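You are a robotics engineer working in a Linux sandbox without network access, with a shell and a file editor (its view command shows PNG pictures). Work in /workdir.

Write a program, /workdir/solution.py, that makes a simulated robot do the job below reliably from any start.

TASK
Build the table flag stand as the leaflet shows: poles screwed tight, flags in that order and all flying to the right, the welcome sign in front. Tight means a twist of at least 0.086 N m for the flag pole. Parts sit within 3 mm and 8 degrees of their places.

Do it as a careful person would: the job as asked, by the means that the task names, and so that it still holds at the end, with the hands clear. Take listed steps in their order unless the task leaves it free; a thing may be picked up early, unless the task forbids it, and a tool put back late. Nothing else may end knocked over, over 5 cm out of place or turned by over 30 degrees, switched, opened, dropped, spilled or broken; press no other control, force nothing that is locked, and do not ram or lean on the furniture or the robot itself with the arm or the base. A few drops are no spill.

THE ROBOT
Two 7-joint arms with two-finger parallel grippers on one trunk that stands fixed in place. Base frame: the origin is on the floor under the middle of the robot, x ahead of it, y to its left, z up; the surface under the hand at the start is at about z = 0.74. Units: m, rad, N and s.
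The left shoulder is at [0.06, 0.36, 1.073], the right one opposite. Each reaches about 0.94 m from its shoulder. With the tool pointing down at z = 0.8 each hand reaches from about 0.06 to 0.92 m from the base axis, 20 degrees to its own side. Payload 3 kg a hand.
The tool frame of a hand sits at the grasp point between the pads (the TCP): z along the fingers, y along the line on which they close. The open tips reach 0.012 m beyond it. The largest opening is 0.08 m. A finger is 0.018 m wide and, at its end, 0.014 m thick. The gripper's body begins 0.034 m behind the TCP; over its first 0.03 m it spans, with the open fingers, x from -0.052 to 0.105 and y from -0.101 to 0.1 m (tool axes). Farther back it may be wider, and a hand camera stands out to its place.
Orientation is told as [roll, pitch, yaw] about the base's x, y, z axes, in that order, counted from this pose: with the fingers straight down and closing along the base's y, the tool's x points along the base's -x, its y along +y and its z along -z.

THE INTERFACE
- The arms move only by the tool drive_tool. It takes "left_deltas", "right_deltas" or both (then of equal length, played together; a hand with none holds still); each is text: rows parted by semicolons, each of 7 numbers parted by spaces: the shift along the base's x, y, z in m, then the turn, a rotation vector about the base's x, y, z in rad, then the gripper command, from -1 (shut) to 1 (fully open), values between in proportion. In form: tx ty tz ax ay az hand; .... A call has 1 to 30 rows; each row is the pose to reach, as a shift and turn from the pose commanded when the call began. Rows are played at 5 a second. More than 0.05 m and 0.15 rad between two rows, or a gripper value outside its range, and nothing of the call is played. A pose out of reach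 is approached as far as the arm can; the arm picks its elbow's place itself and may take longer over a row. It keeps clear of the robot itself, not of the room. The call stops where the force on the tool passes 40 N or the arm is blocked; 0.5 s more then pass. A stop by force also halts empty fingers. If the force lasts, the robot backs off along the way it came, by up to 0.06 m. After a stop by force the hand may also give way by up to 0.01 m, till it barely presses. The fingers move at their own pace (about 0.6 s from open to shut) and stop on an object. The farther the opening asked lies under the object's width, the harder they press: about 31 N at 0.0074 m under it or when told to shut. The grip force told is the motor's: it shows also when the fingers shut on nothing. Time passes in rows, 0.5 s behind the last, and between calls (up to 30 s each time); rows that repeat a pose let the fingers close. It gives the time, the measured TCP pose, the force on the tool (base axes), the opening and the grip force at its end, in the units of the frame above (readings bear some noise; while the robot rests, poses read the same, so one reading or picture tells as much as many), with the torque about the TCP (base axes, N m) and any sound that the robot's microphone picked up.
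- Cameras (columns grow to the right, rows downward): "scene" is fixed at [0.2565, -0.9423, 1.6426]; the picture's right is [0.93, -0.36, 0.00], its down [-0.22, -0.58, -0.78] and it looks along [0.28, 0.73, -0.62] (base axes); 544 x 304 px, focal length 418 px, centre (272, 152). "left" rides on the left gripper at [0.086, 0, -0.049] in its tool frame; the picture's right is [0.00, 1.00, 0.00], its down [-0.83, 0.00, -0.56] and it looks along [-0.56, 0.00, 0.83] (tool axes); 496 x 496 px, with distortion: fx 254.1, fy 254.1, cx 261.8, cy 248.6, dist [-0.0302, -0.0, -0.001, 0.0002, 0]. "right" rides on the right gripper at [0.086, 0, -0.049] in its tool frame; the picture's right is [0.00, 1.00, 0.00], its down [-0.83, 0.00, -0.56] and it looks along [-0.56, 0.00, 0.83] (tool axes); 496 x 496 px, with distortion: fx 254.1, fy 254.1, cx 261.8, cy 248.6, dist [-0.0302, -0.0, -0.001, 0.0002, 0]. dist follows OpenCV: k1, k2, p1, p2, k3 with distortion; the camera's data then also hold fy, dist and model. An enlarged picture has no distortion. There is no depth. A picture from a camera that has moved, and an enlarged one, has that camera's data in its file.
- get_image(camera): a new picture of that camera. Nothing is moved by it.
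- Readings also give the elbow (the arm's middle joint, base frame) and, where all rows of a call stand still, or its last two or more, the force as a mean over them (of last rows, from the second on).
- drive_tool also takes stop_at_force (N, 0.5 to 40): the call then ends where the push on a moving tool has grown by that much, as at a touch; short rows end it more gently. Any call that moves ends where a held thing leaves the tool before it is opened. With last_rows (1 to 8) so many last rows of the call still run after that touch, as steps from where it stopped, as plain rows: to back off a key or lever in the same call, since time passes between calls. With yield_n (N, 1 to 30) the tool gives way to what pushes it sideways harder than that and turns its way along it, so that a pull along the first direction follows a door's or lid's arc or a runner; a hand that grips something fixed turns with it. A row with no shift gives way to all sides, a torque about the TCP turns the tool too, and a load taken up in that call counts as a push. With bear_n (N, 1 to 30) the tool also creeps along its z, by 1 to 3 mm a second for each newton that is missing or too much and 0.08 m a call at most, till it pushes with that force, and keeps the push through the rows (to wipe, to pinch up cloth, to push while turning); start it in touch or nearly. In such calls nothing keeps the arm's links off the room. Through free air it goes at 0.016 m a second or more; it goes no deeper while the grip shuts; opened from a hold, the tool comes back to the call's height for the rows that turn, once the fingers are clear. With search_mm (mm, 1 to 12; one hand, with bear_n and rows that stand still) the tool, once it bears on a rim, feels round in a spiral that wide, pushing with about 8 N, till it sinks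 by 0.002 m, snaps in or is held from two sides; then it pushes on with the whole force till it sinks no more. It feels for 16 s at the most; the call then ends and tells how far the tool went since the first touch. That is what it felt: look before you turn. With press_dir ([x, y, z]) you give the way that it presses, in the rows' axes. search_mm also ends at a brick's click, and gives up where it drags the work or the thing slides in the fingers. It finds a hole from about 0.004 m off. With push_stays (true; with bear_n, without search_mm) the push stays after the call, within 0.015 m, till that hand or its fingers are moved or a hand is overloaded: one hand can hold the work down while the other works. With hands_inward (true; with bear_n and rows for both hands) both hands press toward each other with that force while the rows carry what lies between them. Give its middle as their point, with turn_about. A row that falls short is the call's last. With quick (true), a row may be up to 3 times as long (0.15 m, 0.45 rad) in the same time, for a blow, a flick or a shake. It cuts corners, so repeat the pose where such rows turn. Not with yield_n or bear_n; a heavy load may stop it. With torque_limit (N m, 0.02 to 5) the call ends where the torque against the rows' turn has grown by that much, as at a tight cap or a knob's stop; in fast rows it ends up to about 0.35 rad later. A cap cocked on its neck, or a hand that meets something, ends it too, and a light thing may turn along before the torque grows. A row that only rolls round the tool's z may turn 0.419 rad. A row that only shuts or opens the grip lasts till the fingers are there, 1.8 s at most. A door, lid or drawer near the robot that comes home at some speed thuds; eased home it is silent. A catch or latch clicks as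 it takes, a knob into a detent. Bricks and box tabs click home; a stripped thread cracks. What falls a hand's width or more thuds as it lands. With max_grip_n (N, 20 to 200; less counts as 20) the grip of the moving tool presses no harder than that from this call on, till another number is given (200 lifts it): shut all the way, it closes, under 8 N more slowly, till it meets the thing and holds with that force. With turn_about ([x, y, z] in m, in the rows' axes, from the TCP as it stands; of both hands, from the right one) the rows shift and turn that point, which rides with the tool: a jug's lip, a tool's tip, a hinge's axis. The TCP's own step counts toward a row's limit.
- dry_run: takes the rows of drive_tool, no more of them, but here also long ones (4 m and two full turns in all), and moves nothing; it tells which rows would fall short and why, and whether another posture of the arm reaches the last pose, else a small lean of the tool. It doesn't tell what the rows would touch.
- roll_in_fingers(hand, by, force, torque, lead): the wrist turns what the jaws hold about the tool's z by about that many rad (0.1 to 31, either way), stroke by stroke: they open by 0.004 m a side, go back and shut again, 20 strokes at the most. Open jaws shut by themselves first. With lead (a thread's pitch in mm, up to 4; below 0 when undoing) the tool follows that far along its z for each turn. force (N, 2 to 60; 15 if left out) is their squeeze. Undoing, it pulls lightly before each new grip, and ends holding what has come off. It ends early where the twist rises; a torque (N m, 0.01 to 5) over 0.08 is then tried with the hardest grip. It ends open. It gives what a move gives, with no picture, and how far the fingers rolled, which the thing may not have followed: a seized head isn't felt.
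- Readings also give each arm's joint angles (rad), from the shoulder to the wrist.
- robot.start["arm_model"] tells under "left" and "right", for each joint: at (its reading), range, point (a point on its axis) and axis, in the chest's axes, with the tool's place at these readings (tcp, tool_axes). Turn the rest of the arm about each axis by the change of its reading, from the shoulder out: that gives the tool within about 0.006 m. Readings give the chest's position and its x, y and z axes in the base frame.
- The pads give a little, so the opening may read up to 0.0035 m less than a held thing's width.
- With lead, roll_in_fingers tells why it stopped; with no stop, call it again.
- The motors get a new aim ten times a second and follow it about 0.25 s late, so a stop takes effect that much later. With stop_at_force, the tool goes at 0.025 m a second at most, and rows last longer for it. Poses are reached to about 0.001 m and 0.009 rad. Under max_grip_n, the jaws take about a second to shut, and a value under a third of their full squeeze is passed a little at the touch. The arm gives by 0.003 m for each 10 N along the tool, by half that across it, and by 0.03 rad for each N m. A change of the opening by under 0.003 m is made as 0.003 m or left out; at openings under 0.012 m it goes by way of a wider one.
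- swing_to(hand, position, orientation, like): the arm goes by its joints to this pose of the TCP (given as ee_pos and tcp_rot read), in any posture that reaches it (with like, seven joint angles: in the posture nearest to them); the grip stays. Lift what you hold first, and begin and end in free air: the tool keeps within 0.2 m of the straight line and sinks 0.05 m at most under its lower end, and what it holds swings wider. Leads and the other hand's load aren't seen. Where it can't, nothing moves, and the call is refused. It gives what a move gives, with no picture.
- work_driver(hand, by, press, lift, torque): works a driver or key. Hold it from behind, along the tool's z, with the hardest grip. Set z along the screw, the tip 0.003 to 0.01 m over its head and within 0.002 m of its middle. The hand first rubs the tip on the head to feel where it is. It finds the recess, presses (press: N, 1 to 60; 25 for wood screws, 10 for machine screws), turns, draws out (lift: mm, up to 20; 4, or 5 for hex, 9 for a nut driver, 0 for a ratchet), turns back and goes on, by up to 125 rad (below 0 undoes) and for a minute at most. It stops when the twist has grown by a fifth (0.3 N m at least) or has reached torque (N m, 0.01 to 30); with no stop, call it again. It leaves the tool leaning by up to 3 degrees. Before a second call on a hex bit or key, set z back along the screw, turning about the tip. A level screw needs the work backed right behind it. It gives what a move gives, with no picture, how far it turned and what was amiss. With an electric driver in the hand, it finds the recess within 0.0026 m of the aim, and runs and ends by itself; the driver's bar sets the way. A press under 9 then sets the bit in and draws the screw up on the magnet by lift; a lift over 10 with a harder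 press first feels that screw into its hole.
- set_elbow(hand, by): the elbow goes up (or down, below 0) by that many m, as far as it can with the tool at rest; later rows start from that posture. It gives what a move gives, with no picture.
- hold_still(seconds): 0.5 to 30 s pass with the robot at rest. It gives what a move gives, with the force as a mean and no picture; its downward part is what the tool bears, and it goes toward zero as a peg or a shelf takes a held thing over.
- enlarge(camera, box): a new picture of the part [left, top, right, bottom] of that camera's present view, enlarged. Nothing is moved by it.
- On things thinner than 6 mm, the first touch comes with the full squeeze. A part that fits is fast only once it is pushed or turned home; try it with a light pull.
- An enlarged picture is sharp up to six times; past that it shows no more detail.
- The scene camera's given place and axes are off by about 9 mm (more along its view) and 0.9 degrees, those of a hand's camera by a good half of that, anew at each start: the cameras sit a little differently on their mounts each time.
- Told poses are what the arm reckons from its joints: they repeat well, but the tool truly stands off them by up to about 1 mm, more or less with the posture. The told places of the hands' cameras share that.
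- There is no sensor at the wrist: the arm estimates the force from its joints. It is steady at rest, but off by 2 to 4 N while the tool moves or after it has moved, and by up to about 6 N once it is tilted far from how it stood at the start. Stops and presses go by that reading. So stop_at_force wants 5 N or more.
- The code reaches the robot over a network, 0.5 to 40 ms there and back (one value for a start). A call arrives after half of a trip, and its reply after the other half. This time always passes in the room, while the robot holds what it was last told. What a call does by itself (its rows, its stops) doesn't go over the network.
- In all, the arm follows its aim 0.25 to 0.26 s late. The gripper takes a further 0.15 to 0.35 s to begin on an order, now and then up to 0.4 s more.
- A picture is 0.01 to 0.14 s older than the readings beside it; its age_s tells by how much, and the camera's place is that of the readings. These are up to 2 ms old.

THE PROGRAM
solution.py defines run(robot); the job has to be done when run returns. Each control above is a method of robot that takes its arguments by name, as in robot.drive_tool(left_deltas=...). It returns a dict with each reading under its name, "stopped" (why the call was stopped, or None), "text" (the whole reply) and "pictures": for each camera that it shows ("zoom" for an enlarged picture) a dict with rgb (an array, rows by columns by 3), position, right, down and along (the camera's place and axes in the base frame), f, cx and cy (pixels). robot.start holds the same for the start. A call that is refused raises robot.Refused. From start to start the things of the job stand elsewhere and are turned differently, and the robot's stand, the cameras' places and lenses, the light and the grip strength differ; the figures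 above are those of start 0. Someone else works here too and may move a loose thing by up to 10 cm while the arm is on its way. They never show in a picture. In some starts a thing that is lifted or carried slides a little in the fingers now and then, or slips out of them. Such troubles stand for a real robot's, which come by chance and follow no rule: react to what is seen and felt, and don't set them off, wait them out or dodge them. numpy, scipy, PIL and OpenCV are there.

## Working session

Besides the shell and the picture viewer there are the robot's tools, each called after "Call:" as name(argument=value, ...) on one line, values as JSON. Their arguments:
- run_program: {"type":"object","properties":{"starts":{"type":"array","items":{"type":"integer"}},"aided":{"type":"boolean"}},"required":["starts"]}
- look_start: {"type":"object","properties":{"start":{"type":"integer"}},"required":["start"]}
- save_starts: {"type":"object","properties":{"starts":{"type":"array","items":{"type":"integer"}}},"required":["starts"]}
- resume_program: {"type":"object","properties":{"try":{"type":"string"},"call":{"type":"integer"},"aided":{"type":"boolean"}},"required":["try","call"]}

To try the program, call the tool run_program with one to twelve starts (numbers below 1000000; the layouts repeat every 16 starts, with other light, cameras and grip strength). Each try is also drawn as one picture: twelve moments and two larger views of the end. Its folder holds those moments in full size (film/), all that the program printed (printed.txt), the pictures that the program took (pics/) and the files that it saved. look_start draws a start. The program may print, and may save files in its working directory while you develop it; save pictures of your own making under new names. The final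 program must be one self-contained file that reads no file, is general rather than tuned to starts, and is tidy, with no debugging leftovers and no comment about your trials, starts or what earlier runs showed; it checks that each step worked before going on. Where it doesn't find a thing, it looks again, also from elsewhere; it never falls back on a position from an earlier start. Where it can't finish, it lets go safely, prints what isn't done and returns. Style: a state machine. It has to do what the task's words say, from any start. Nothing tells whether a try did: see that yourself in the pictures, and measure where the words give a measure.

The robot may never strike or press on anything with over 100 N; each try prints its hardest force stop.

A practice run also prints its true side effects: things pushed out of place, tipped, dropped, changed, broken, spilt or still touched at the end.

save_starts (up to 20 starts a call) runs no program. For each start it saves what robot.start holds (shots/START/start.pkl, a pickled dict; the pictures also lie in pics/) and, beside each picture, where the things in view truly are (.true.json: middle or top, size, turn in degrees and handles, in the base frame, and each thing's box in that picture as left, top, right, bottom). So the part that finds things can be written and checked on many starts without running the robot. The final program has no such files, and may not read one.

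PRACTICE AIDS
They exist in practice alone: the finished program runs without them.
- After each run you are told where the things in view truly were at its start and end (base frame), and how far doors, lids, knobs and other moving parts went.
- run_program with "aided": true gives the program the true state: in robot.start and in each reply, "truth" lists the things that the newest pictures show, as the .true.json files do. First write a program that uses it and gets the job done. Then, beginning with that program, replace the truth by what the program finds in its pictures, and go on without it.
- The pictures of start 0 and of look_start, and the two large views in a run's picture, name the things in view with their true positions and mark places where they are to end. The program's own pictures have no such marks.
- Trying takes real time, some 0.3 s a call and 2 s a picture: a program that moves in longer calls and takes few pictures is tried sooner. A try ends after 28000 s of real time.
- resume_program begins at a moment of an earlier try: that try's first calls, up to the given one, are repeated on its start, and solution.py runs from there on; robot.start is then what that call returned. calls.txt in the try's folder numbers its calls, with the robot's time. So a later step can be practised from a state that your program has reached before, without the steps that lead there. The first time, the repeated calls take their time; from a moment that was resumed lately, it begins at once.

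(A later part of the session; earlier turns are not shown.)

```bash
cd /workdir && cat src/k_job.py src/g_scene.py
```

```text
# ------------------------------------------------------------------ the job

class State(enum.Enum):
    """The states of the job; each value names the method of Job that does the state's step."""
    SURVEY = "survey"
    LAY_OUT = "lay_out"
    CALIBRATE = "calibrate"
    SEARCH = "search"
    CHOOSE = "choose"
    SWING = "swing_flag"
    TAKE = "take_part"
    PICK_UP = "pick_part_up"
    DRAG = "drag_part"
    HAND_OVER = "hand_part_over"
    PUT_DOWN = "put_part_down"
    LAY_DOWN = "lay_part_down"
    FIT = "fit_part"
    TIGHTEN = "tighten"
    REVISIT = "revisit"
    CHECK = "check"
    MEND = "mend"
    RECOVER = "recover"
    FINISH = "finish"
    END = None


PATIENCE = 12       # so many setbacks in a row are borne
MOST_STEPS = 400


class Job(Worker):
    """The state machine.  Each state's method does its step and returns the next state."""

    def __init__(self, robot):
        super().__init__(robot)
        self.state = State.SURVEY
        self.views = []         # the pictures of the last survey
        self.plan = NO_PLAN
        self.laid_out = False   # whether the scene has been laid out with calibrated cameras
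        self.setbacks = 0       # since a part was last found to sit as it should
        self.inspected = False  # whether the flags have been looked at again, after everything else

    def run(self):
        for count in itertools.count():
            if self.state is State.END:
                return
            if self.setbacks > PATIENCE or count > MOST_STEPS:
                self.state = State.FINISH
            self.state = self.step()

    def step(self):
        try:
            return getattr(self, self.state.value)()
        except (Trouble, self.robot.Refused) as trouble:
            print(f"{self.state.name}: {trouble}")
            self.setbacks += 1
            return State.RECOVER

    # -------- the states

    def survey(self):
        self.photograph()
        if not self.laid_out:
            return State.LAY_OUT
        for fixture in self.scene.loose(*FIXTURES):
            if pose := self.masked_survey().moved(fixture):
                self.scene.move_fixture(fixture, pose)
        return State.CHOOSE if self.load else State.SEARCH

    def lay_out(self):
        self.find_fixtures()
        self.find_small_parts()
        self.find_clutter()
        self.laid_out = all(arm.camera.calibrated for arm in self.arms)
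        return State.CHOOSE if self.laid_out else State.CALIBRATE

    def calibrate(self):
        for arm in self.arms:
            if not arm.camera.calibrated:
                self.calibrate_arm(arm)
        return State.LAY_OUT

    def search(self):
        for part in self.scene.loose(*STEPS):
            if part.doubts:
                self.search_for(part)
        self.find_clutter()
        return State.CHOOSE

    def choose(self):
        """Picks the next thing to do, in the leaflet's order."""
        scene = self.scene
        if self.load:
            return self.choose_for_load()
        if scene.step is None:
            if self.inspected:
                return State.FINISH
            self.inspected = True
            for flag in scene.mounted("flag"):
                flag.done = False
        for part in scene.mounted(scene.step):
            if not part.done:
                self.plan = Plan(0.0, None, part)
                return State.REVISIT if part.kind != "pole" or part.spun > THREAD_TURN / 2 else State.MEND
        rescue = cheapest(map(self.planner.rescue, scene.fallen()), NO_PLAN)
        self.plan = rescue
        if rescue.cost > 3 * EASY:
            self.plan = self.choose_drag(2)
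        if self.plan.cost == math.inf:
            self.plan = self.choose_part(scene.step)
        if self.plan.cost == math.inf:
            self.plan = rescue if rescue.cost < math.inf else self.choose_drag(6)
        if self.plan.cost == math.inf:
            raise Trouble(f"no {scene.step} can be brought to its post")
        plan = self.plan
        return State.DRAG if plan.end else State.PICK_UP if plan.width else State.SWING if plan.swing else State.TAKE

    def choose_drag(self, most):
        return cheapest((self.planner.drag(part) for part in self.scene.fallen() if part.drags < most), NO_PLAN)

    def choose_part(self, kind):
        scene, planner = self.scene, self.planner
        if kind == "pole" and not scene.mounted(kind) and (plan := planner.fetch(planner.hemmed_in())).cost < math.inf:
            return plan
        for post in scene.empty_posts(kind)[::-1]:
            plan = planner.next_move([part for part in scene.at_hand(kind) if post in scene.posts_for(part)], post)
            if plan.cost < math.inf:
                return plan
        return NO_PLAN

    def choose_for_load(self):
        if self.fumbles > 3:
            return State.LAY_DOWN
        if not stands(self.grip):
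            return State.HAND_OVER
        return State.PUT_DOWN if self.plan.post is None or self.fumbles > 1 else State.FIT

    def swing_flag(self):
        self.swing(self.plan.thing, self.plan.swing)
        return State.CHOOSE

    def take_part(self):
        self.take(self.plan.arm, self.plan.thing, self.plan.grasp)
        return State.PUT_DOWN if self.plan.post is None else State.FIT

    def pick_part_up(self):
        self.pick_up(self.plan.arm, self.plan.thing, self.plan.grasp, self.plan.width)
        return State.CHOOSE

    def drag_part(self):
        self.drag(self.plan.arm, self.plan.thing, self.plan.grasp, self.plan.end)
        return State.SURVEY

    def hand_part_over(self):
        self.hand_over()
        self.plan = Plan(0.0, self.holder, self.load, None, self.planner.post_for(self.holder, self.load, self.grip))
        return State.CHOOSE

    def put_part_down(self):
        self.put_down()
        return State.CHOOSE

    def lay_part_down(self):
        self.lay_down()
        return State.SURVEY

    def fit_part(self):
        post = self.plan.post
        if self.load.kind == "sign":
            self.slot_in(post)
        else:
            self.drive_home(self.thread_on(post), post)
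        return State.CHECK

    def tighten(self):
        self.wrench(self.plan.thing)
        self.plan.thing.done, self.setbacks = True, 0
        return State.CHOOSE

    def revisit(self):
        part = self.plan.thing
        arm, pose = self.planner.viewpoint(part)
        self.plan, arm.asked = self.plan._replace(arm=arm), WIDE[part.kind]
        self.travel(arm, pose)
        return State.CHECK

    def check(self):
        part = self.plan.thing
        high, turned = self.check_seat(self.plan.arm, part)
        if high > 2 * MM or abs(turned) > math.radians(4):
            self.setbacks += 1
            return State.MEND
        if part.kind == "pole":
            return State.TIGHTEN
        part.done, self.setbacks = True, 0
        return State.CHOOSE

    def mend(self):
        part = self.plan.thing
        arm, grasp = self.planner.regrasp(part)
        self.plan = Plan(0.0, arm, part, grasp, part.post)
        self.reseat(arm, part, grasp)
        return State.CHECK

    def recover(self):
        """Gets clear of what went wrong, so that the table can be looked at anew."""
        if self.aim:
            arm, pose = self.aim
            arm.shunned.append(pose)
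            self.aim = None
        if self.load:
            self.fumbles += 1
            self.check_hold()
        for arm in sorted(self.arms, key=lambda it: it.loaded):
            self.back_off(arm)
        for part in self.scene.fallen():
            part.doubts += part is not self.load
        for part in self.scene.things:
            if part.kind in STEPS and not part.done and part.doubts > 1:
                part.post = None
        misplaced = any(thing.doubts and thing.post is not None for thing in self.scene.things)
        return State.CHOOSE if self.load and not misplaced else State.SURVEY

    def finish(self):
        """Lets go of whatever is held, takes the hands away and tells what is not done."""
        for action in [self.lay_down, self.let_down] + [functools.partial(self.park, arm) for arm in self.arms]:
            try:
                if self.load or action not in (self.lay_down, self.let_down):
                    action()
            except (Trouble, self.robot.Refused) as trouble:
                print(f"FINISH: {trouble}")
        undone = [f"{kind} ({count})" for kind in STEPS
                  if (count := len(self.scene.empty_posts(kind)) + sum(not part.done for part in self.scene.mounted(kind)))]
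        print("Not done: " + ", ".join(undone) if undone else "The flag stand is built.")
        return State.END

    # -------- finding things

    def photograph(self):
        """Takes pictures of the whole table; after a setback it takes them from other places."""
        shift = 0.04 * math.sin(2.0 * self.setbacks)
        self.views = []
        for arm, ys in zip(self.arms, ((0.40, 0.16), (-0.35, -0.08))):
            self.make_way(arm)
            views = []
            for x, y in ((0.42, ys[0]), (0.66, ys[0]), (0.66, ys[1]), (0.42, ys[1])):
                self.aloft(arm, x + shift, y - abs(shift))
                views.append(arm.picture([42, 0, 482, 440]))
                if arm is self.holder:
                    views[-1].carried = [self.load_pose(piece) for piece in self.load.shape]
            arm.camera.grey = table_tint(views)
            self.views += views

    def photograph_place(self, place, radius):
        """Takes enlarged pictures of a place from all round it."""
        arm = min(self.arms, key=lambda it: flat_distance(it.shoulder, place))
        self.make_way(arm)
        views = []
        for side in np.radians([-95, -35, 35, 95]):
            yaw = arm.azimuth(place) + side
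            x, y, _ = place - 0.14 * yawed(yaw)[:, 0]
            self.aloft(arm, max(x, 0.3), min(y, self.scene.wall[0, 1] - 0.16), yaw)
            views.append(arm.look(place, radius))
        return views

    def find_fixtures(self):
        """Lays out the scene from scratch: the base, the block with the poles, and the rack with the flags and the sign."""
        survey = Survey(self.views)
        base, (block, poles), flags = survey.base(), survey.block(), survey.flags()
        if base is None or block is None or len(poles) < len(POSTS) or len(flags) < len(POSTS):
            raise Trouble("the base, the poles and the flags are not all to be seen")
        things = [Thing("base", base), Thing("block", block), Thing("rack", flags["green"])]
        things += [Thing("stud", Pose(base(STUD_PLACES[post])), post=post) for post in POSTS]
        things += [Thing("pole", Pose(place)) for place in poles]
        things += [Thing("flag", pose, colour) for colour, pose in flags.items()]
        things += [Thing("peg", Pose(pose.p)) for pose in flags.values()]
        self.scene.things = things + [Thing("sign", flags["green"] @ Pose(SIGN_IN_RACK))]

    def known_pieces(self):
        """The pieces of the parts whose places are known."""
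        return [piece for part in self.scene.things for piece in part.pieces
                if part.kind in STEPS + ("stud",) and part is not self.load and (part.done or not part.doubts)]

    def masked_survey(self):
        """The survey, less the known parts, which could be taken for others."""
        survey = Survey(self.views)
        survey.hide(self.known_pieces())
        return survey

    def find_small_parts(self):
        """Adds the rosettes and the finials to the scene; those that don't show are left to a later search."""
        scene = self.scene
        for kind, places in zip(("rosette", "finial"), self.masked_survey().loose_parts(scene.loose(*FIXTURES))):
            scene.things += [Thing(kind, Pose(place)) for place in places]
            for _ in POSTS[len(places):]:
                scene.things.append(Thing(kind, Pose(at_height(scene.find("base").pose.p, TABLE))))
                scene.things[-1].doubts = 1

    def find_clutter(self):
        survey = self.masked_survey()
        self.scene.wall = survey.wall()
        self.scene.clutter = survey.clutter([piece for thing in self.scene.things for piece in thing.pieces])

    def search_for(self, part):
        """Looks closely at the places where the survey shows a lost part's colour."""
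        for place in sightings(self.masked_survey(), part, self.scene.clutter):
            pose = locate(self.photograph_place(place, SEARCH_RADIUS[part.kind]), part, place, self.known_pieces())
            if pose:
                part.pose, part.doubts = pose, 0
                part.post = self.scene.post_under(part)
                return

    def calibration_poses(self, arm, place):
        middle = arm.twisted(place, np.zeros(3), 0.0).yaw
        groups = [[Pose(at_height(place, TABLE + height), tool_frame(middle + yaw)) for yaw in yaws]
                  for height, yaws in ((0.28, (0, -1.5, 1.5)), (0.12, (1.5, 0, -1.5)))]
        for shift, roll in ((0.05, 0), (-0.05, 0), (0, 0.4), (0, -0.4)):
            groups.append([Pose(place, tool_frame(middle, 0, roll)) @ Pose([0, shift, -0.135])])
        return groups

    def calibrate_arm(self, arm):
        """Finds the true place of an arm's camera by looking at one small part from many sides."""
        scene = self.scene

        def awkwardness(part):
            poses = sum(self.calibration_poses(arm, part.pose.p), [])
            return (effort(arm, poses, Arm.OPEN, scene.points()) + flat_distance(part.pose.p, (0.58, 0.12 * arm.side))
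                    + 1.2 * (part.kind == "rosette"))       # a rosette's flank mirrors the table

        part = min(scene.at_hand("rosette", "finial"), key=awkwardness, default=None)
        if part is None or awkwardness(part) == math.inf:
            raise Trouble(f"the {arm.name} camera has nothing to be calibrated by")
        groups = self.calibration_poses(arm, part.pose.p)
        views = []
        for poses in groups:
            views.append([])
            for pose in poses:
                self.travel(arm, pose)
                views[-1].append(arm.look(part.pose.p + 0.01 * UP, 0.038))
        screens = [piece for other in scene.loose(*ROUND) if other is not part for piece in other.pieces]
        if not calibrate(arm.camera, views, part.shape, part.pose.p, screens):
            self.aim = arm, groups[0][0]
            raise Trouble(f"the pictures of the {arm.name} camera do not agree")


def run(robot):
    Job(robot).run()


# ------------------------------------------------------------------ what stands where

SHAPES = {"base": BASE, "block": BLOCK, "rack": RACK, "stud": STUD, "peg": PEG,
          "rosette": ROSETTE, "pole": POLE, "flag": FLAG, "finial": FINIAL, "sign": SIGN}
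FIXTURES = ("base", "block", "rack")
STEPS = ("rosette", "pole", "flag", "finial", "sign")      # in the leaflet's order
ROUND = ("rosette", "pole", "finial")
SKINS = {kind: skin(shape, (10 if kind in FIXTURES else 6) * MM) for kind, shape in SHAPES.items()}

# Heights over the base's top: where a part's foot ends up, and the top of what it goes onto.
FINIAL_DEPTH = 12 * MM
SEATS = {"stud": 0.0, "rosette": 0.0, "pole": ROSETTE_HEIGHT, "flag": ROSETTE_HEIGHT + SHOULDER_HEIGHT,
         "finial": ROSETTE_HEIGHT + POLE_LENGTH - FINIAL_DEPTH}
ENTRIES = {"rosette": STUD_HEIGHT, "pole": STUD_HEIGHT, "flag": ROSETTE_HEIGHT + POLE_LENGTH,
           "finial": ROSETTE_HEIGHT + POLE_LENGTH}
POSTS = range(len(STUD_PLACES))
SLOT_POST = len(STUD_PLACES)


class Thing:
    """Something on the table, with the pose that it was last seen in."""

    def __init__(self, kind, pose, colour=None, post=None):
        self.kind, self.pose, self.colour = kind, pose, colour
        self.post = post        # once it is mounted: the number of its stud from the left, or SLOT_POST
        self.fetched = False    # whether it has been brought nearer
        self.done = False       # whether it has been found to sit as it should
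        self.spun = 0.0         # how far a pole has been spun on its thread
        self.drags = 0          # how often it has been dragged since it fell
        self.doubts = 0         # how often in a row it has been missed at its pose

    @property
    def shape(self):
        return SHAPES[self.kind]

    @property
    def pieces(self):
        return [self.pose(piece) for piece in self.shape]

    @property
    def points(self):
        return self.pose(SKINS[self.kind])

    @property
    def corners(self):
        return np.concatenate(self.pieces)

    @property
    def top(self):
        return self.corners[:, 2].max()

    @property
    def standing(self):
        return self.pose.R[2, 2] > 0.99

    def covers(self, points):
        """Whether points lie over a fixture."""
        own = self.pose.inverse()(points)[..., :2]
        return np.all((own > self.shape[0].min(0)[:2]) & (own < self.shape[0].max(0)[:2]), axis=-1)

    @property
    def feature(self):
        """What sets it off from its background."""
        return likeness(FLAG_TINTS[self.colour]) if self.colour else steel if self.kind == "sign" else brass

    @property
    def golden(self):
        return self.kind in ("stud", "rosette", "pole", "finial") or self.colour == "yellow"


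class Scene:
    def __init__(self):
        self.things = []
        self.clutter = np.zeros((0, 3))
        self.wall = np.zeros((0, 3))

    def find(self, kind, post=None):
        return next((thing for thing in self.things if (thing.kind, thing.post) == (kind, post)), None)

    def loose(self, *kinds):
        return [thing for thing in self.things if thing.kind in kinds and thing.post is None]

    def at_hand(self, *kinds):
        """The loose parts that are known to stand upright."""
        return [part for part in self.loose(*kinds) if part.standing and not part.doubts]

    def fallen(self):
        return [part for part in self.loose(*STEPS) if not part.standing and not part.doubts]

    def mounted(self, kind):
        return [thing for thing in self.things if thing.kind == kind and thing.post is not None]

    def on_post(self, post):
        return [thing for thing in self.things if thing.post == post]

    def shift_post(self, post, shift):
        """Moves a post with all that is on it, and lays the base under the posts anew."""
        for thing in self.on_post(post):
            thing.pose = thing.pose.shifted(at_height(shift, 0))
        studs = np.array([self.find("stud", post).pose.p for post in POSTS])
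        along = STUD_PLACES[:, 0] @ studs
        axes = yawed(math.atan2(along[1], along[0]))
        self.find("base").pose = Pose(studs.mean(0) - axes @ STUD_PLACES.mean(0), axes)

    def move_fixture(self, fixture, pose):
        """Moves a base, block or rack with all that stands on it."""
        shift = pose @ fixture.pose.inverse()
        for thing in [thing for thing in self.things if thing.kind not in FIXTURES and fixture.covers(thing.pose.p)] + [fixture]:
            thing.pose, thing.doubts = shift @ thing.pose, 0

    def empty_posts(self, kind):
        return [post for post in ([SLOT_POST] if kind == "sign" else POSTS) if not self.find(kind, post)]

    def posts_for(self, part):
        """The empty posts that a part may go to, from the right."""
        return [post for post in self.empty_posts(part.kind)[::-1] if part.kind != "flag" or FLAG_ORDER[post] == part.colour]

    def post_under(self, part):
        """The empty post that a part stands on or over, if any."""
        return next((post for post in self.posts_for(part) if part.kind == self.step and part.pose.R[2, 2] > 0.9
                     and flat_distance(part.pose.p, self.seat(part.kind, post).p) < 4 * MM), None)

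    def peg_under(self, part):
        return next((peg for peg in self.loose("peg") if part.standing and flat_distance(part.pose.p, peg.pose.p) < 6 * MM), None)

    @property
    def step(self):
        """The kind of part whose turn it is; None when all are done."""
        return next((kind for kind in STEPS if self.empty_posts(kind) or not all(part.done for part in self.mounted(kind))), None)

    def seat(self, kind, post):
        """The pose that a part is to end in."""
        if kind == "sign":
            return self.slot.raised(-SLOT_DEPTH)
        return Pose(at_height(self.find("stud", post).pose.p, BASE_TOP + SEATS[kind]), self.find("base").pose.R)

    def laid(self, kind, pose):
        """A part as it would rest on the table or the fixture that is under its middle."""
        part = Thing(kind, pose)
        floor = max([TABLE] + [fixture.top for fixture in self.loose(*FIXTURES) if fixture.covers(part.points.mean(0))])
        return Thing(kind, pose.raised(floor - part.corners[:, 2].min()))

    @property
    def slot(self):
        return self.find("base").pose @ Pose(SLOT_PLACE)

    def points(self, *left_out):
        return np.concatenate([self.clutter, self.wall] + [thing.points for thing in self.things if thing not in left_out])

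    def points_later(self, thing):
        """The points that will be there once the poles stand on the base and it is this thing's turn."""
        stand = [self.seat(kind, post)(SKINS[kind]) for kind in ("pole", "flag", "finial") for post in POSTS]
        return np.concatenate([self.points(thing, *self.loose(*STEPS[:STEPS.index(thing.kind)]))] + stand)
```

```bash
cd /workdir && cat src/e_arm.py src/f_room.py; cat t37.py; for f in o_log.py o_r.py o_x.py build.py; do echo "#### $f"; cat $f; done
```

```text
# ------------------------------------------------------------------ the arms

UPPER_ARM, FOREARM, HAND_LENGTH = 0.327, 0.393, 0.207


class Trouble(Exception):
    """A step did not go as it should; the job looks again and has another try."""


class Arm:
    """One arm with its gripper and its camera.  Its poses are told in the frame that the camera sees."""

    TRAVEL, NEAR, GENTLE, CREEP = 40 * MM, 15 * MM, 4 * MM, 1 * MM      # lengths of a row
    OPEN = 0.08

    def __init__(self, robot, name):
        self.robot, self.name = robot, name
        self.side = 1 if name == "left" else -1
        self.shoulder = np.array([0.06, 0.36 * self.side, 1.073])
        self.camera = Camera()
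        self.skew = np.zeros(6)     # from the told pose of the tool to the one that its camera is told at
        self.asked = self.OPEN      # the opening last asked for
        self.loaded = False         # whether a part should be in the fingers
        self.shunned = []           # poses at which something has gone wrong
        self.reply = robot.start

    def reading(self, key):
        return np.array(self.reply[f"{self.name}_{key}"], float)

    @property
    def told(self):
        roll, pitch, yaw = self.reading("tcp_rot")
        return Pose(self.reading("ee_pos"), tool_frame(yaw, pitch, roll))

    @property
    def pose(self):
        told = self.told
        return Pose(told.p + self.skew[:3], turn(self.skew[3:]) @ told.R).raised(self.camera.lift)

    @property
    def opening(self):
        return float(self.reading("opening"))

    def holds(self):
        return self.asked == 0 and self.opening > 0.45 * MM

    # -------- reach

    def azimuth(self, point):
        return math.atan2(point[1] - self.shoulder[1], point[0] - self.shoulder[0])

    def twist(self, pose):
        """A pose's tilt (a rotation vector) and how far its last joint is from the middle of its range."""
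        axis = np.cross(-UP, pose.R[:, 2])
        tilt = axis / (np.linalg.norm(axis) + 1e-12) * math.acos(np.clip(-pose.R[2, 2], -1, 1))
        yaw = Pose(pose.p, turn(-tilt) @ pose.R).yaw
        return tilt, wrap(yaw - self.azimuth(pose.p) + self.side * math.pi / 4)

    def twisted(self, point, tilt, twist):
        return Pose(point, turn(tilt) @ tool_frame(twist + self.azimuth(point) - self.side * math.pi / 4))

    def wrist(self, pose, forearm=None):
        """The wrist's centre; it lies beside the tool's axis, on the side that the forearm comes from."""
        along = pose.R[:, 2]
        flange = pose.p - HAND_LENGTH * along
        back = self.shoulder - flange if forearm is None else forearm
        return flange + 0.088 * unit(back - (back @ along) * along)

    def posture(self, pose):
        """The wrist, the forearm's axis from there, and the elbow, when the elbow is as high as it can be."""
        wrist = self.wrist(pose)
        for _ in range(2):
            way, length = unit(self.shoulder - wrist), np.linalg.norm(self.shoulder - wrist)
            out = unit(UP - way[2] * way)
            angle = math.acos(min(1.0, (FOREARM ** 2 + length ** 2 - UPPER_ARM ** 2) / (2 * FOREARM * length)))
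            forearm = math.cos(angle + 0.212) * way + math.sin(angle + 0.212) * out
            wrist = self.wrist(pose, forearm)
        return wrist, forearm, wrist + FOREARM * (math.cos(angle) * way + math.sin(angle) * out)

    def joints(self, pose):
        """The joint angles that give an upright pose, with the elbow as high as it can be."""
        wrist, forearm, elbow = self.posture(pose)
        heading = self.azimuth(wrist)
        ahead = yawed(heading)[:, 0]
        lean = math.atan2((elbow - self.shoulder) @ ahead, elbow[2] - self.shoulder[2]) - 0.255
        slope = math.atan2(forearm[2], -forearm @ ahead)
        return [-self.side * heading, lean, 0.0, math.pi / 2 + slope - lean, 0.0, math.pi / 2 - slope,
                self.side * self.twist(pose)[1] - math.pi / 4]

    def slack(self, pose):
        """How much farther the arm could stretch at this pose."""
        return 0.712 - np.linalg.norm(self.wrist(pose) - self.shoulder)

    def pulled_in(self, pose):
        """The pose, moved level toward the shoulder as far as it takes to reach it with ease."""
        inward = unit(at_height(self.shoulder - pose.p, 0))
        for _ in range(60):
            if self.slack(pose) > 4 * MM:
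                break
            pose = pose.shifted(5 * MM * inward)
        return pose

    def upright(self, pose):
        return self.pulled_in(self.twisted(pose.p, np.zeros(3), self.twist(pose)[1]))

    # -------- moving

    def call(self, control, **arguments):
        """Uses one of the robot's controls; returns why it was stopped, or None."""
        self.reply = control(**arguments)
        signs = {"leant on": "it touched something", "out of reach": "it fell short"}
        stop = self.reply["stopped"] or next((why for sign, why in signs.items() if sign in self.reply["text"]), None)
        if self.loaded and (not self.holds() or "left the tool" in (stop or "")):
            raise Trouble(f"the part has slipped out of the {self.name} hand")
        return stop

    def line(self, start, goal, step):
        """The poses of the rows along a straight line, turning the way that the last joint can."""
        (tilt, twist), (last_tilt, last_twist) = self.twist(start), self.twist(goal)
        first_yaw, last_yaw = twist + self.azimuth(start.p), last_twist + self.azimuth(goal.p)
        angle = abs(last_yaw - first_yaw) + np.linalg.norm(last_tilt - tilt)
        count = max(1, math.ceil(np.linalg.norm(goal.p - start.p) / step - 1e-6), math.ceil(angle / 0.13))
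        poses = []
        for share in np.arange(1, count + 1) / count:
            point = start.p + share * (goal.p - start.p)
            poses.append(self.twisted(point, tilt + share * (last_tilt - tilt),
                                      first_yaw + share * (last_yaw - first_yaw) - self.azimuth(point)))
        return poses

    def rows(self, start, poses):
        grip = 2 * self.asked / self.OPEN - 1
        return "; ".join(" ".join(f"{value:.6f}" for value in (*(pose.p - start.p), *turn_of(pose.R @ start.R.T), grip))
                         for pose in poses)

    def play(self, poses, **options):
        """Drives through the poses; returns why it was stopped, or None."""
        start = self.pose
        for first in range(0, len(poses), 22):
            batch = poses[first:first + 22]
            stop = self.call(self.robot.drive_tool, **{f"{self.name}_deltas": self.rows(start, batch)}, **options)
            if stop:
                return stop
            start = batch[-1]
        return None

    def follow(self, poses, **options):
        """Drives through poses that should be free."""
        goal = poses[-1]
        stop = self.play(poses + [goal], **options)
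        if not stop and 2.5 * MM < np.linalg.norm(self.pose.p - goal.p) < 25 * MM:
            stop = self.play(self.line(self.pose, goal, self.NEAR) + [goal], **options)
        if stop or np.linalg.norm(self.pose.p - goal.p) > 5 * MM:
            raise Trouble(f"the {self.name} arm did not arrive ({stop or 'it fell short'})")

    def move(self, goal, step=NEAR, **options):
        self.follow(self.line(self.pose, goal, step), **options)

    def settle(self, goal, within=0.4 * MM, point=(0, 0, 0)):
        """Corrects what the last move has left at a point of the tool; by halves, since small moves overshoot."""
        for _ in range(4):
            pose = self.pose
            angle = turn_of(goal.R @ pose.R.T)
            if np.linalg.norm((goal(point) - pose(point)) * (1, 1, 0.5)) < within and np.linalg.norm(angle) < 0.008:
                return
            self.move(Pose(pose.p + 0.6 * (goal.p - pose.p), turn(0.6 * angle) @ pose.R))

    def feel(self, shift, step=CREEP, force=7):
        """Goes straight on until it touches something; returns whether it did."""
        start = self.pose
        return self.play(self.line(start, start.shifted(shift), step), stop_at_force=force) is not None

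    def jaws(self, opening, **options):
        self.asked = opening
        self.play([self.pose] * 5, **options)

    def swing_to(self, goal):
        """Goes by the joints to an upright pose in free air.  This also undoes the drift of the elbow."""
        stop = self.call(self.robot.swing_to, hand=self.name, position=goal.p.tolist(),
                         orientation=[0.0, 0.0, goal.yaw], like=self.joints(goal))
        if stop:
            raise Trouble(f"the {self.name} arm did not arrive ({stop})")

    def can_follow(self, poses):
        """Asks the robot whether it could drive along these poses."""
        spots = poses[::-math.ceil(len(poses) / 30)][::-1]
        answer = self.robot.dry_run(**{f"{self.name}_deltas": self.rows(self.pose, spots)})
        return not answer.get(f"{self.name} hand would fall short")

    # -------- looking

    def picture(self, box):
        picture = self.robot.enlarge(camera=self.name, box=[round(edge) for edge in box])["pictures"]["zoom"]
        view = View(picture, self.camera, self.opening)
        tool, told = view.told @ MOUNT.inverse(), self.told
        self.skew = np.r_[tool.p - told.p, turn_of(tool.R @ told.R.T)]
        return view

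    def look(self, points, margin):
        """A picture of some points and what lies within the margin round them."""
        seen = (self.pose @ MOUNT).nudged(self.camera.mend).inverse()(np.atleast_2d(points))
        depth = np.maximum(seen[:, 2:], 0.02)
        pixels, rim = 254 * seen[:, :2] / depth + (262, 249), 254 * margin / depth
        low, high = (pixels - rim).min(0), (pixels + rim).max(0)
        half = np.clip((high - low).max() / 2, 42, 247)
        middle = np.clip((low + high) / 2, half, 495 - half)
        return self.picture([*(middle - half), *(middle + half)])


# ------------------------------------------------------------------ keeping clear

def skin(shape, spacing=6 * MM):
    """Points all over a shape's surface."""
    points = []
    for piece in shape:
        for corners in piece[ConvexHull(piece, qhull_options="QJ").simplices]:
            count = math.ceil(np.linalg.norm(corners - np.roll(corners, 1, 0), axis=1).max() / spacing * 1.5)
            shares = np.array([(i, j, count - i - j) for i in range(count + 1) for j in range(count + 1 - i)]) / count
            points.append(shares @ corners)
    points = np.concatenate(points)
    points = points[np.argsort(-points[:, 2])]
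    return points[np.unique(np.floor(points / spacing), axis=0, return_index=True)[1]]


BODY_BOXES = MM * np.array([[(-24, -101, -70), (24, 101, -34)], [(-31, -102, -135), (31, 102, -70)],
                            [(-52, -18, -90), (-20, 18, -41)], [(24, -9, -100), (75, 9, -55)],
                            [(70, -17, -88), (108, 17, -40)]])


def finger_boxes(opening):
    inner = opening / 2 / MM
    boxes = np.array([[(-9, inner, -12), (9, inner + 14, 12)], [(-11, inner, -34), (11, inner + 26, -12)]])
    return MM * np.concatenate([boxes, np.sort(boxes * (1, -1, 1), axis=1)])


def hand_boxes(opening):
    return np.concatenate([finger_boxes(opening), BODY_BOXES])


def box_pieces(boxes):
    return [brick(*box.T / MM) for box in boxes]


def box_gap(pose, boxes, points=np.zeros((0, 3)), floor=TABLE):
    """The least distance from boxes in the tool's frame to the points and to the floor."""
    own = pose.inverse()(points)
    gap = min(np.linalg.norm(own - np.clip(own, low, high), axis=1).min(initial=1.0) for low, high in boxes)
    return min(gap, pose.p[2] + (boxes * pose.R[2]).min(1).sum(1).min() - floor)


def link_gap(arm, pose, points):
    """The least distance from the wrist and the forearm to the points."""
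    wrist, forearm, elbow = arm.posture(pose)
    along = pose.R[:, 2]
    flange, fork = pose.p - HAND_LENGTH * along, wrist + 0.19 * forearm
    inward = arm.side * np.cross(unit(wrist - flange), along)
    rods = [(flange + 0.07 * along, flange - 0.04 * along, 0.048), (flange, wrist, 0.052), (fork, elbow, 0.062),
            (wrist + 0.082 * inward, fork + 0.035 * inward, 0.05), (wrist + 0.03 * inward, fork, 0.04)]
    gaps = []
    for a, b, radius in rods:
        share = np.clip((points - a) @ (b - a) / ((b - a) @ (b - a)), 0, 1)
        gaps.append(np.linalg.norm(points - a - share[:, None] * (b - a), axis=1).min(initial=1.0) - radius)
    return min(gaps)


def effort(arm, poses, opening, points):
    """How awkward it is for an arm to take these poses among the points: the worst one counts, inf if it can't."""
    worst = 0.0
    twists = [arm.twist(pose) for pose in poses]
    slacks = [arm.slack(pose) for pose in poses]
    if min(slacks) < 0 or max(slacks) > 0.45 or max(abs(twist) for _, twist in twists) > 2.5:
        return math.inf
    for pose, (tilt, twist), slack in zip(poses, twists, slacks):
        distance = np.linalg.norm(points - pose.p, axis=1)
        near = points[distance < 0.2]
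        links = link_gap(arm, pose, points[points[:, 2] > TABLE + 0.05])
        body = min(box_gap(pose, BODY_BOXES, near), links / 2 - 4 * MM)     # the arm picks its posture itself
        fingers = box_gap(pose, finger_boxes(opening), near)
        if body < 3 * MM or fingers < 0.5 * MM:
            return math.inf
        worst = max(worst, 3 * math.exp(-body / 0.012) + math.exp(-fingers / 0.005) + math.exp(-slack / 0.012)
                    + 0.04 * twist ** 2 + np.linalg.norm(tilt))
    return worst + sum(1.5 for pose in arm.shunned if flat_distance(pose.p, poses[0].p) < 0.07
                       and np.linalg.norm(turn_of(pose.R.T @ poses[0].R)) < 0.45)
from t29 import *
class R: start={}; Refused=KeyError
import os
if not os.path.exists('v/fallen.pkl'):
    out=[]
    for s in SS:
        first,views,sc,close,T=drops(s)
        known=[p for o in sc.things if o.kind not in FIXTURES and not o.doubts for p in o.pieces]
        sc.things+=[Thing('peg',sc.find('rack').pose@Pose([0,0.04*i,0])) for i in range(4)]
        for k,x,vs in close:
            t=sc.things[k]; t.pose=locate(vs,t,np.array(x['centre']),known); t.doubts=0
        out.append((s,sc))
    pickle.dump(dump(out),open('v/fallen.pkl','wb'))
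arms=[Arm(R,h) for h in HANDS]
for s,sc in undump(pickle.load(open('v/fallen.pkl','rb'))):
    P=Planner(sc,arms)
    for t in sc.fallen():
        if sys.argv[1:] and t.kind not in sys.argv: continue
        t0=time.time(); p=P.rescue(t); t1=time.time()
        print(s,t.kind,t.colour or '',t.points.mean(0),'lean %.0f'%math.degrees(t.pose.lean),'cost %.1f %.1fs'%(p.cost,t1-t0),end=' ')
        if p.cost>6:
            d=P.drag(t); print('drag %.1f %.1fs'%(d.cost,time.time()-t1),*((d.arm.name,d.grasp.p,(d.end.p-d.grasp.p),'tilt %.0f'%math.degrees(d.grasp.lean)) if d.arm else ())); continue
        g=t.pose.inverse()@p.grasp; print(p.arm.name,g.p*1000,g.R[:,2],'w%.0f'%(p.width*1000),'tilt %.0f'%math.degrees(p.grasp.lean),end=' ')
        if stands(g): print('stands'); continue
        p.arm.reply={p.arm.name+'_opening':p.width}; tk=[a for a in arms if a is not p.arm][0]
        try:
            pose,take=P.hand_over(p.arm,tk,t,g); print('| take',take.p*1000,'lean %.0f'%math.degrees(take.lean),'at',(pose@take).p,'tilts %.0f %.0f'%(math.degrees((pose@g).lean),math.degrees((pose@take).lean)),'%.1fs'%(time.time()-t1))
        except Trouble as e: print(e)
#### o_log.py
import pickle,time,os,traceback
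np.set_printoptions(precision=2,suppress=True,linewidth=220)
class Logged:
    def __init__(s,robot,n=0): s._r=robot; s.n=n; s.start=robot.start; s.Refused=robot.Refused; s.last=robot.start
    def __getattr__(s,k):
        f=getattr(s._r,k)
        def g(**kw):
            s.n+=1; o=f(**kw)
            if k not in('enlarge','get_image','dry_run'):
                s.last=o
                h=kw.get('hand') or ('left' if 'left_deltas' in kw else 'right'); ex={a:b for a,b in kw.items() if 'deltas' not in a and a not in('hand','position','orientation','like')}
                rows=kw.get(h+'_deltas','').split(';')
                if VERB or ex or o['stopped']:
                    print('  #%d %s %s n%d %s p%s F%s T%s op%.1f g%.0f %s'%(s.n,k[:5],h[0],len(rows),ex or '',np.round(np.array(o[h+'_ee_pos'])*1000,1).tolist(),o[h+'_contact_force'],o[h+'_wrist_torque'],o[h+'_opening']*1000,o[h+'_grasp_force'],(o['stopped'] or '')[:60]),
                          {a:b for a,b in o.items() if not a.startswith(('left','right','chest','stopped')) and a not in('text','stopped','clock','pictures','truth')} or '')
            return o
        return g
VERB=False; LOG=[None]; FITS=[]
_fit=fit
def fit(views,shape,guess,feature,spread,reach,behind=(),pivot=ORIGIN):
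    p,q=_fit(views,shape,guess,feature,spread,reach,behind,pivot)
    if spread[0]!=30 and shape is not SIGN_EDGE:
        d=guess.inverse()@p; n=LOG[0].n; v=views[-1]; name='fit_%03d_%d'%(n,len(FITS)); FITS.append(name)
        print('  %s q%.2f d%s r%s'%(name,q,d.p*1000,np.round(turn_of(d.R)*1000)))
        im=v.rgb[...,::-1].copy(); m=cv2.dilate(v.cover(v.hand_pieces()+list(behind)),np.ones((7,7),np.uint8))
        P,_=outline(v,[p(x) for x in shape],m,5.0)
        for x in v.project(P): cv2.circle(im,tuple(np.round(x).astype(int)),1,(255,0,255),-1)
        im=im[::-1,::-1].copy(); cv2.putText(im,'%s %.2f'%(name[4:],q),(5,22),0,0.7,(255,255,255),2); cv2.imwrite(name+'.jpg',im)
        pickle.dump(dump((views,shape,guess,spread,reach,list(behind),pivot,getattr(feature,'__name__',''),[c.cell_contents for c in feature.__closure__ or ()])),open(name+'.pkl','wb'))
    return p,q
def dump(o,memo=None):
    memo={} if memo is None else memo
    if type(o) in(list,tuple): return type(o)(dump(x,memo) for x in o)
    if isinstance(o,dict): return {k:dump(v,memo) for k,v in o.items() if k not in('pictures','truth') }
    if isinstance(o,Logged): return {'@':'robot'}
    if isinstance(o,State): return {'@':'State','v':o.name}
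    if isinstance(o,Plan): return {'@':'Plan','v':[dump(x,memo) for x in o]}
    if type(o).__name__ in globals() and type(o) is globals()[type(o).__name__] and hasattr(o,'__dict__') and not isinstance(o,Rotation):
        if id(o) not in memo:
            memo[id(o)]=d={'@':type(o).__name__}; d.update({k:dump(v,memo) for k,v in o.__dict__.items() if k!='views'})
        return memo[id(o)]
    return o
def undump(o,robot=None,memo=None):
    memo={} if memo is None else memo
    if isinstance(o,(list,tuple)): return type(o)(undump(x,robot,memo) for x in o)
    if isinstance(o,dict):
        if o.get('@')=='robot': return robot
        if o.get('@')=='State': return State[o['v']]
        if o.get('@')=='Plan': return Plan(*undump(o['v'],robot,memo))
        if '@' in o:
            if id(o) not in memo:
                c=globals()[o['@']]; memo[id(o)]=x=c.__new__(c); x.__dict__.update({k:undump(v,robot,memo) for k,v in o.items() if k!='@'})
            return memo[id(o)]
        return {k:undump(v,robot,memo) for k,v in o.items()}
    return o
def checkpoint(job,name=''):
    print('== checkpoint',job.robot.n,name); pickle.dump(dump(job),open('job_%03d.pkl'%job.robot.n,'wb'))
def begin(robot):
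    if 'RESUME' in globals():
        r=LOG[0]=Logged(robot,RESUME[0]); job=undump(pickle.loads(RESUME[1]),r); job.views=[]
        for a in job.arms: a.reply=robot.start
        for t in job.scene.things: t.__dict__={**Thing('pole',None).__dict__,**t.__dict__}
        return job
    LOG[0]=Logged(robot); return Job(LOG[0])
def snap(arm,name,pts,margin):
    v=arm.look(pts,margin); cv2.imwrite('snap_%03d_%s.jpg'%(LOG[0].n,name),v.rgb[::-1,::-1,::-1]); return v
#### o_r.py
STOP=lambda job,e: False
def truth(job,tag):
    o=job.robot._r.get_image(camera='scene'); job.robot.n+=1; T=list(o.get('truth') or [])
    for t in T: print('   T',t['name'],t['centre'],t.get('yaw'),t.get('tilt'))
def beliefs(job):
    for t in job.scene.things:
        if t.kind!='stud': print('   B',t.kind,t.colour or '',t.post,np.round(t.pose.p,3).tolist(),round(math.degrees(t.pose.yaw)),'doubts %d'%t.doubts if t.doubts else '')
SUM=[]
_cs=Worker.check_seat
def check_seat(s,arm,part):
    h,t=_cs(s,arm,part); print('check',part.kind,part.post,round(h*1000,1),round(math.degrees(t),1)); return h,t
Worker.check_seat=check_seat
_ca=Job.calibrate_arm
def calibrate_arm(s,arm): _ca(s,arm); print('cal',arm.name,arm.camera.mend*1000,round(arm.camera.lift*1000,2))
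Job.calibrate_arm=calibrate_arm
def step(s):
    st=s.state
    if st in(State.CHOOSE,State.RECOVER,State.FIT,State.TIGHTEN,State.MEND): pickle.dump(dump(s),open('job_%03d.pkl'%s.robot.n,'wb'))
    p=s.plan
    print('== %d %s t%.0f w%.0f'%(s.robot.n,st.name,s.robot.last['clock'],time.time()-T0),*((p.thing.colour or p.thing.kind,s.post,p.arm.name,'%.1f'%p.cost,'fetch' if p.post is None else '') if p.thing and st in(State.TAKE,State.SWING) else ()))
    if st is State.MEND: SUM.append('%d MEND %s'%(s.robot.n,p.thing.kind))
    try:
        nx=getattr(s,st.value)()
        if st is State.SURVEY:
            pickle.dump(dump((s.views,s.scene)),open('survey_%03d.pkl'%s.robot.n,'wb'))
            if s.setbacks: beliefs(s)
    except (Trouble,s.robot.Refused) as e:
        where=[f.name for f in traceback.extract_tb(e.__traceback__)][2:]
        print('!! %d %s: %s'%(s.robot.n,st.name,e),where); SUM.append('%d %s %s: %s'%(s.robot.n,st.name,p.thing and p.thing.kind,str(e)[:70]))
        print('   text:',[l for l in s.robot.last['text'].split('\n') if not l.startswith(('left_','right_','chest','clock'))],[s.robot.last[h+'_joint angles'] for h in HANDS])
        truth(s,'trouble'); s.setbacks+=1
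        if st is State.SURVEY: pickle.dump(dump((s.views,s.scene)),open('survey_%03d.pkl'%s.robot.n,'wb'))
        if STOP(s,e): s.state=State.RECOVER; pickle.dump(dump(s),open('job_%03d.pkl'%s.robot.n,'wb')); return State.END
        return State.RECOVER
    return nx
Job.step=step
def run(robot):
    global T0; T0=time.time()
    job=begin(robot)
    try: job.run()
    finally:
        print('\n'*1+' '*2500); print('SUM',job.robot.n,sum(t.done for t in job.scene.things),'w%.0f'%(time.time()-T0),SUM)
#### o_x.py
STOP=lambda job,e: job.setbacks>2 or job.plan.thing is not None and job.plan.thing.kind!='rosette' and 'slipped' in str(e)
#### build.py
import glob,sys
# build.py [overlay files...] [runs/X/job_N.pkl]
s=''.join(open(f).read() for f in sorted(glob.glob('/workdir/src/*.py')))
for f in sys.argv[1:]:
    s+='\n\n'+('RESUME=(%d,%r)\n'%(int(f[:-4].split('_')[-1]),open(f,'rb').read()) if f.endswith('.pkl') else open(f).read())
open('/workdir/solution.py','w').write(s)
compile(s,'solution.py','exec'); print(len(s.splitlines()),'lines')
```

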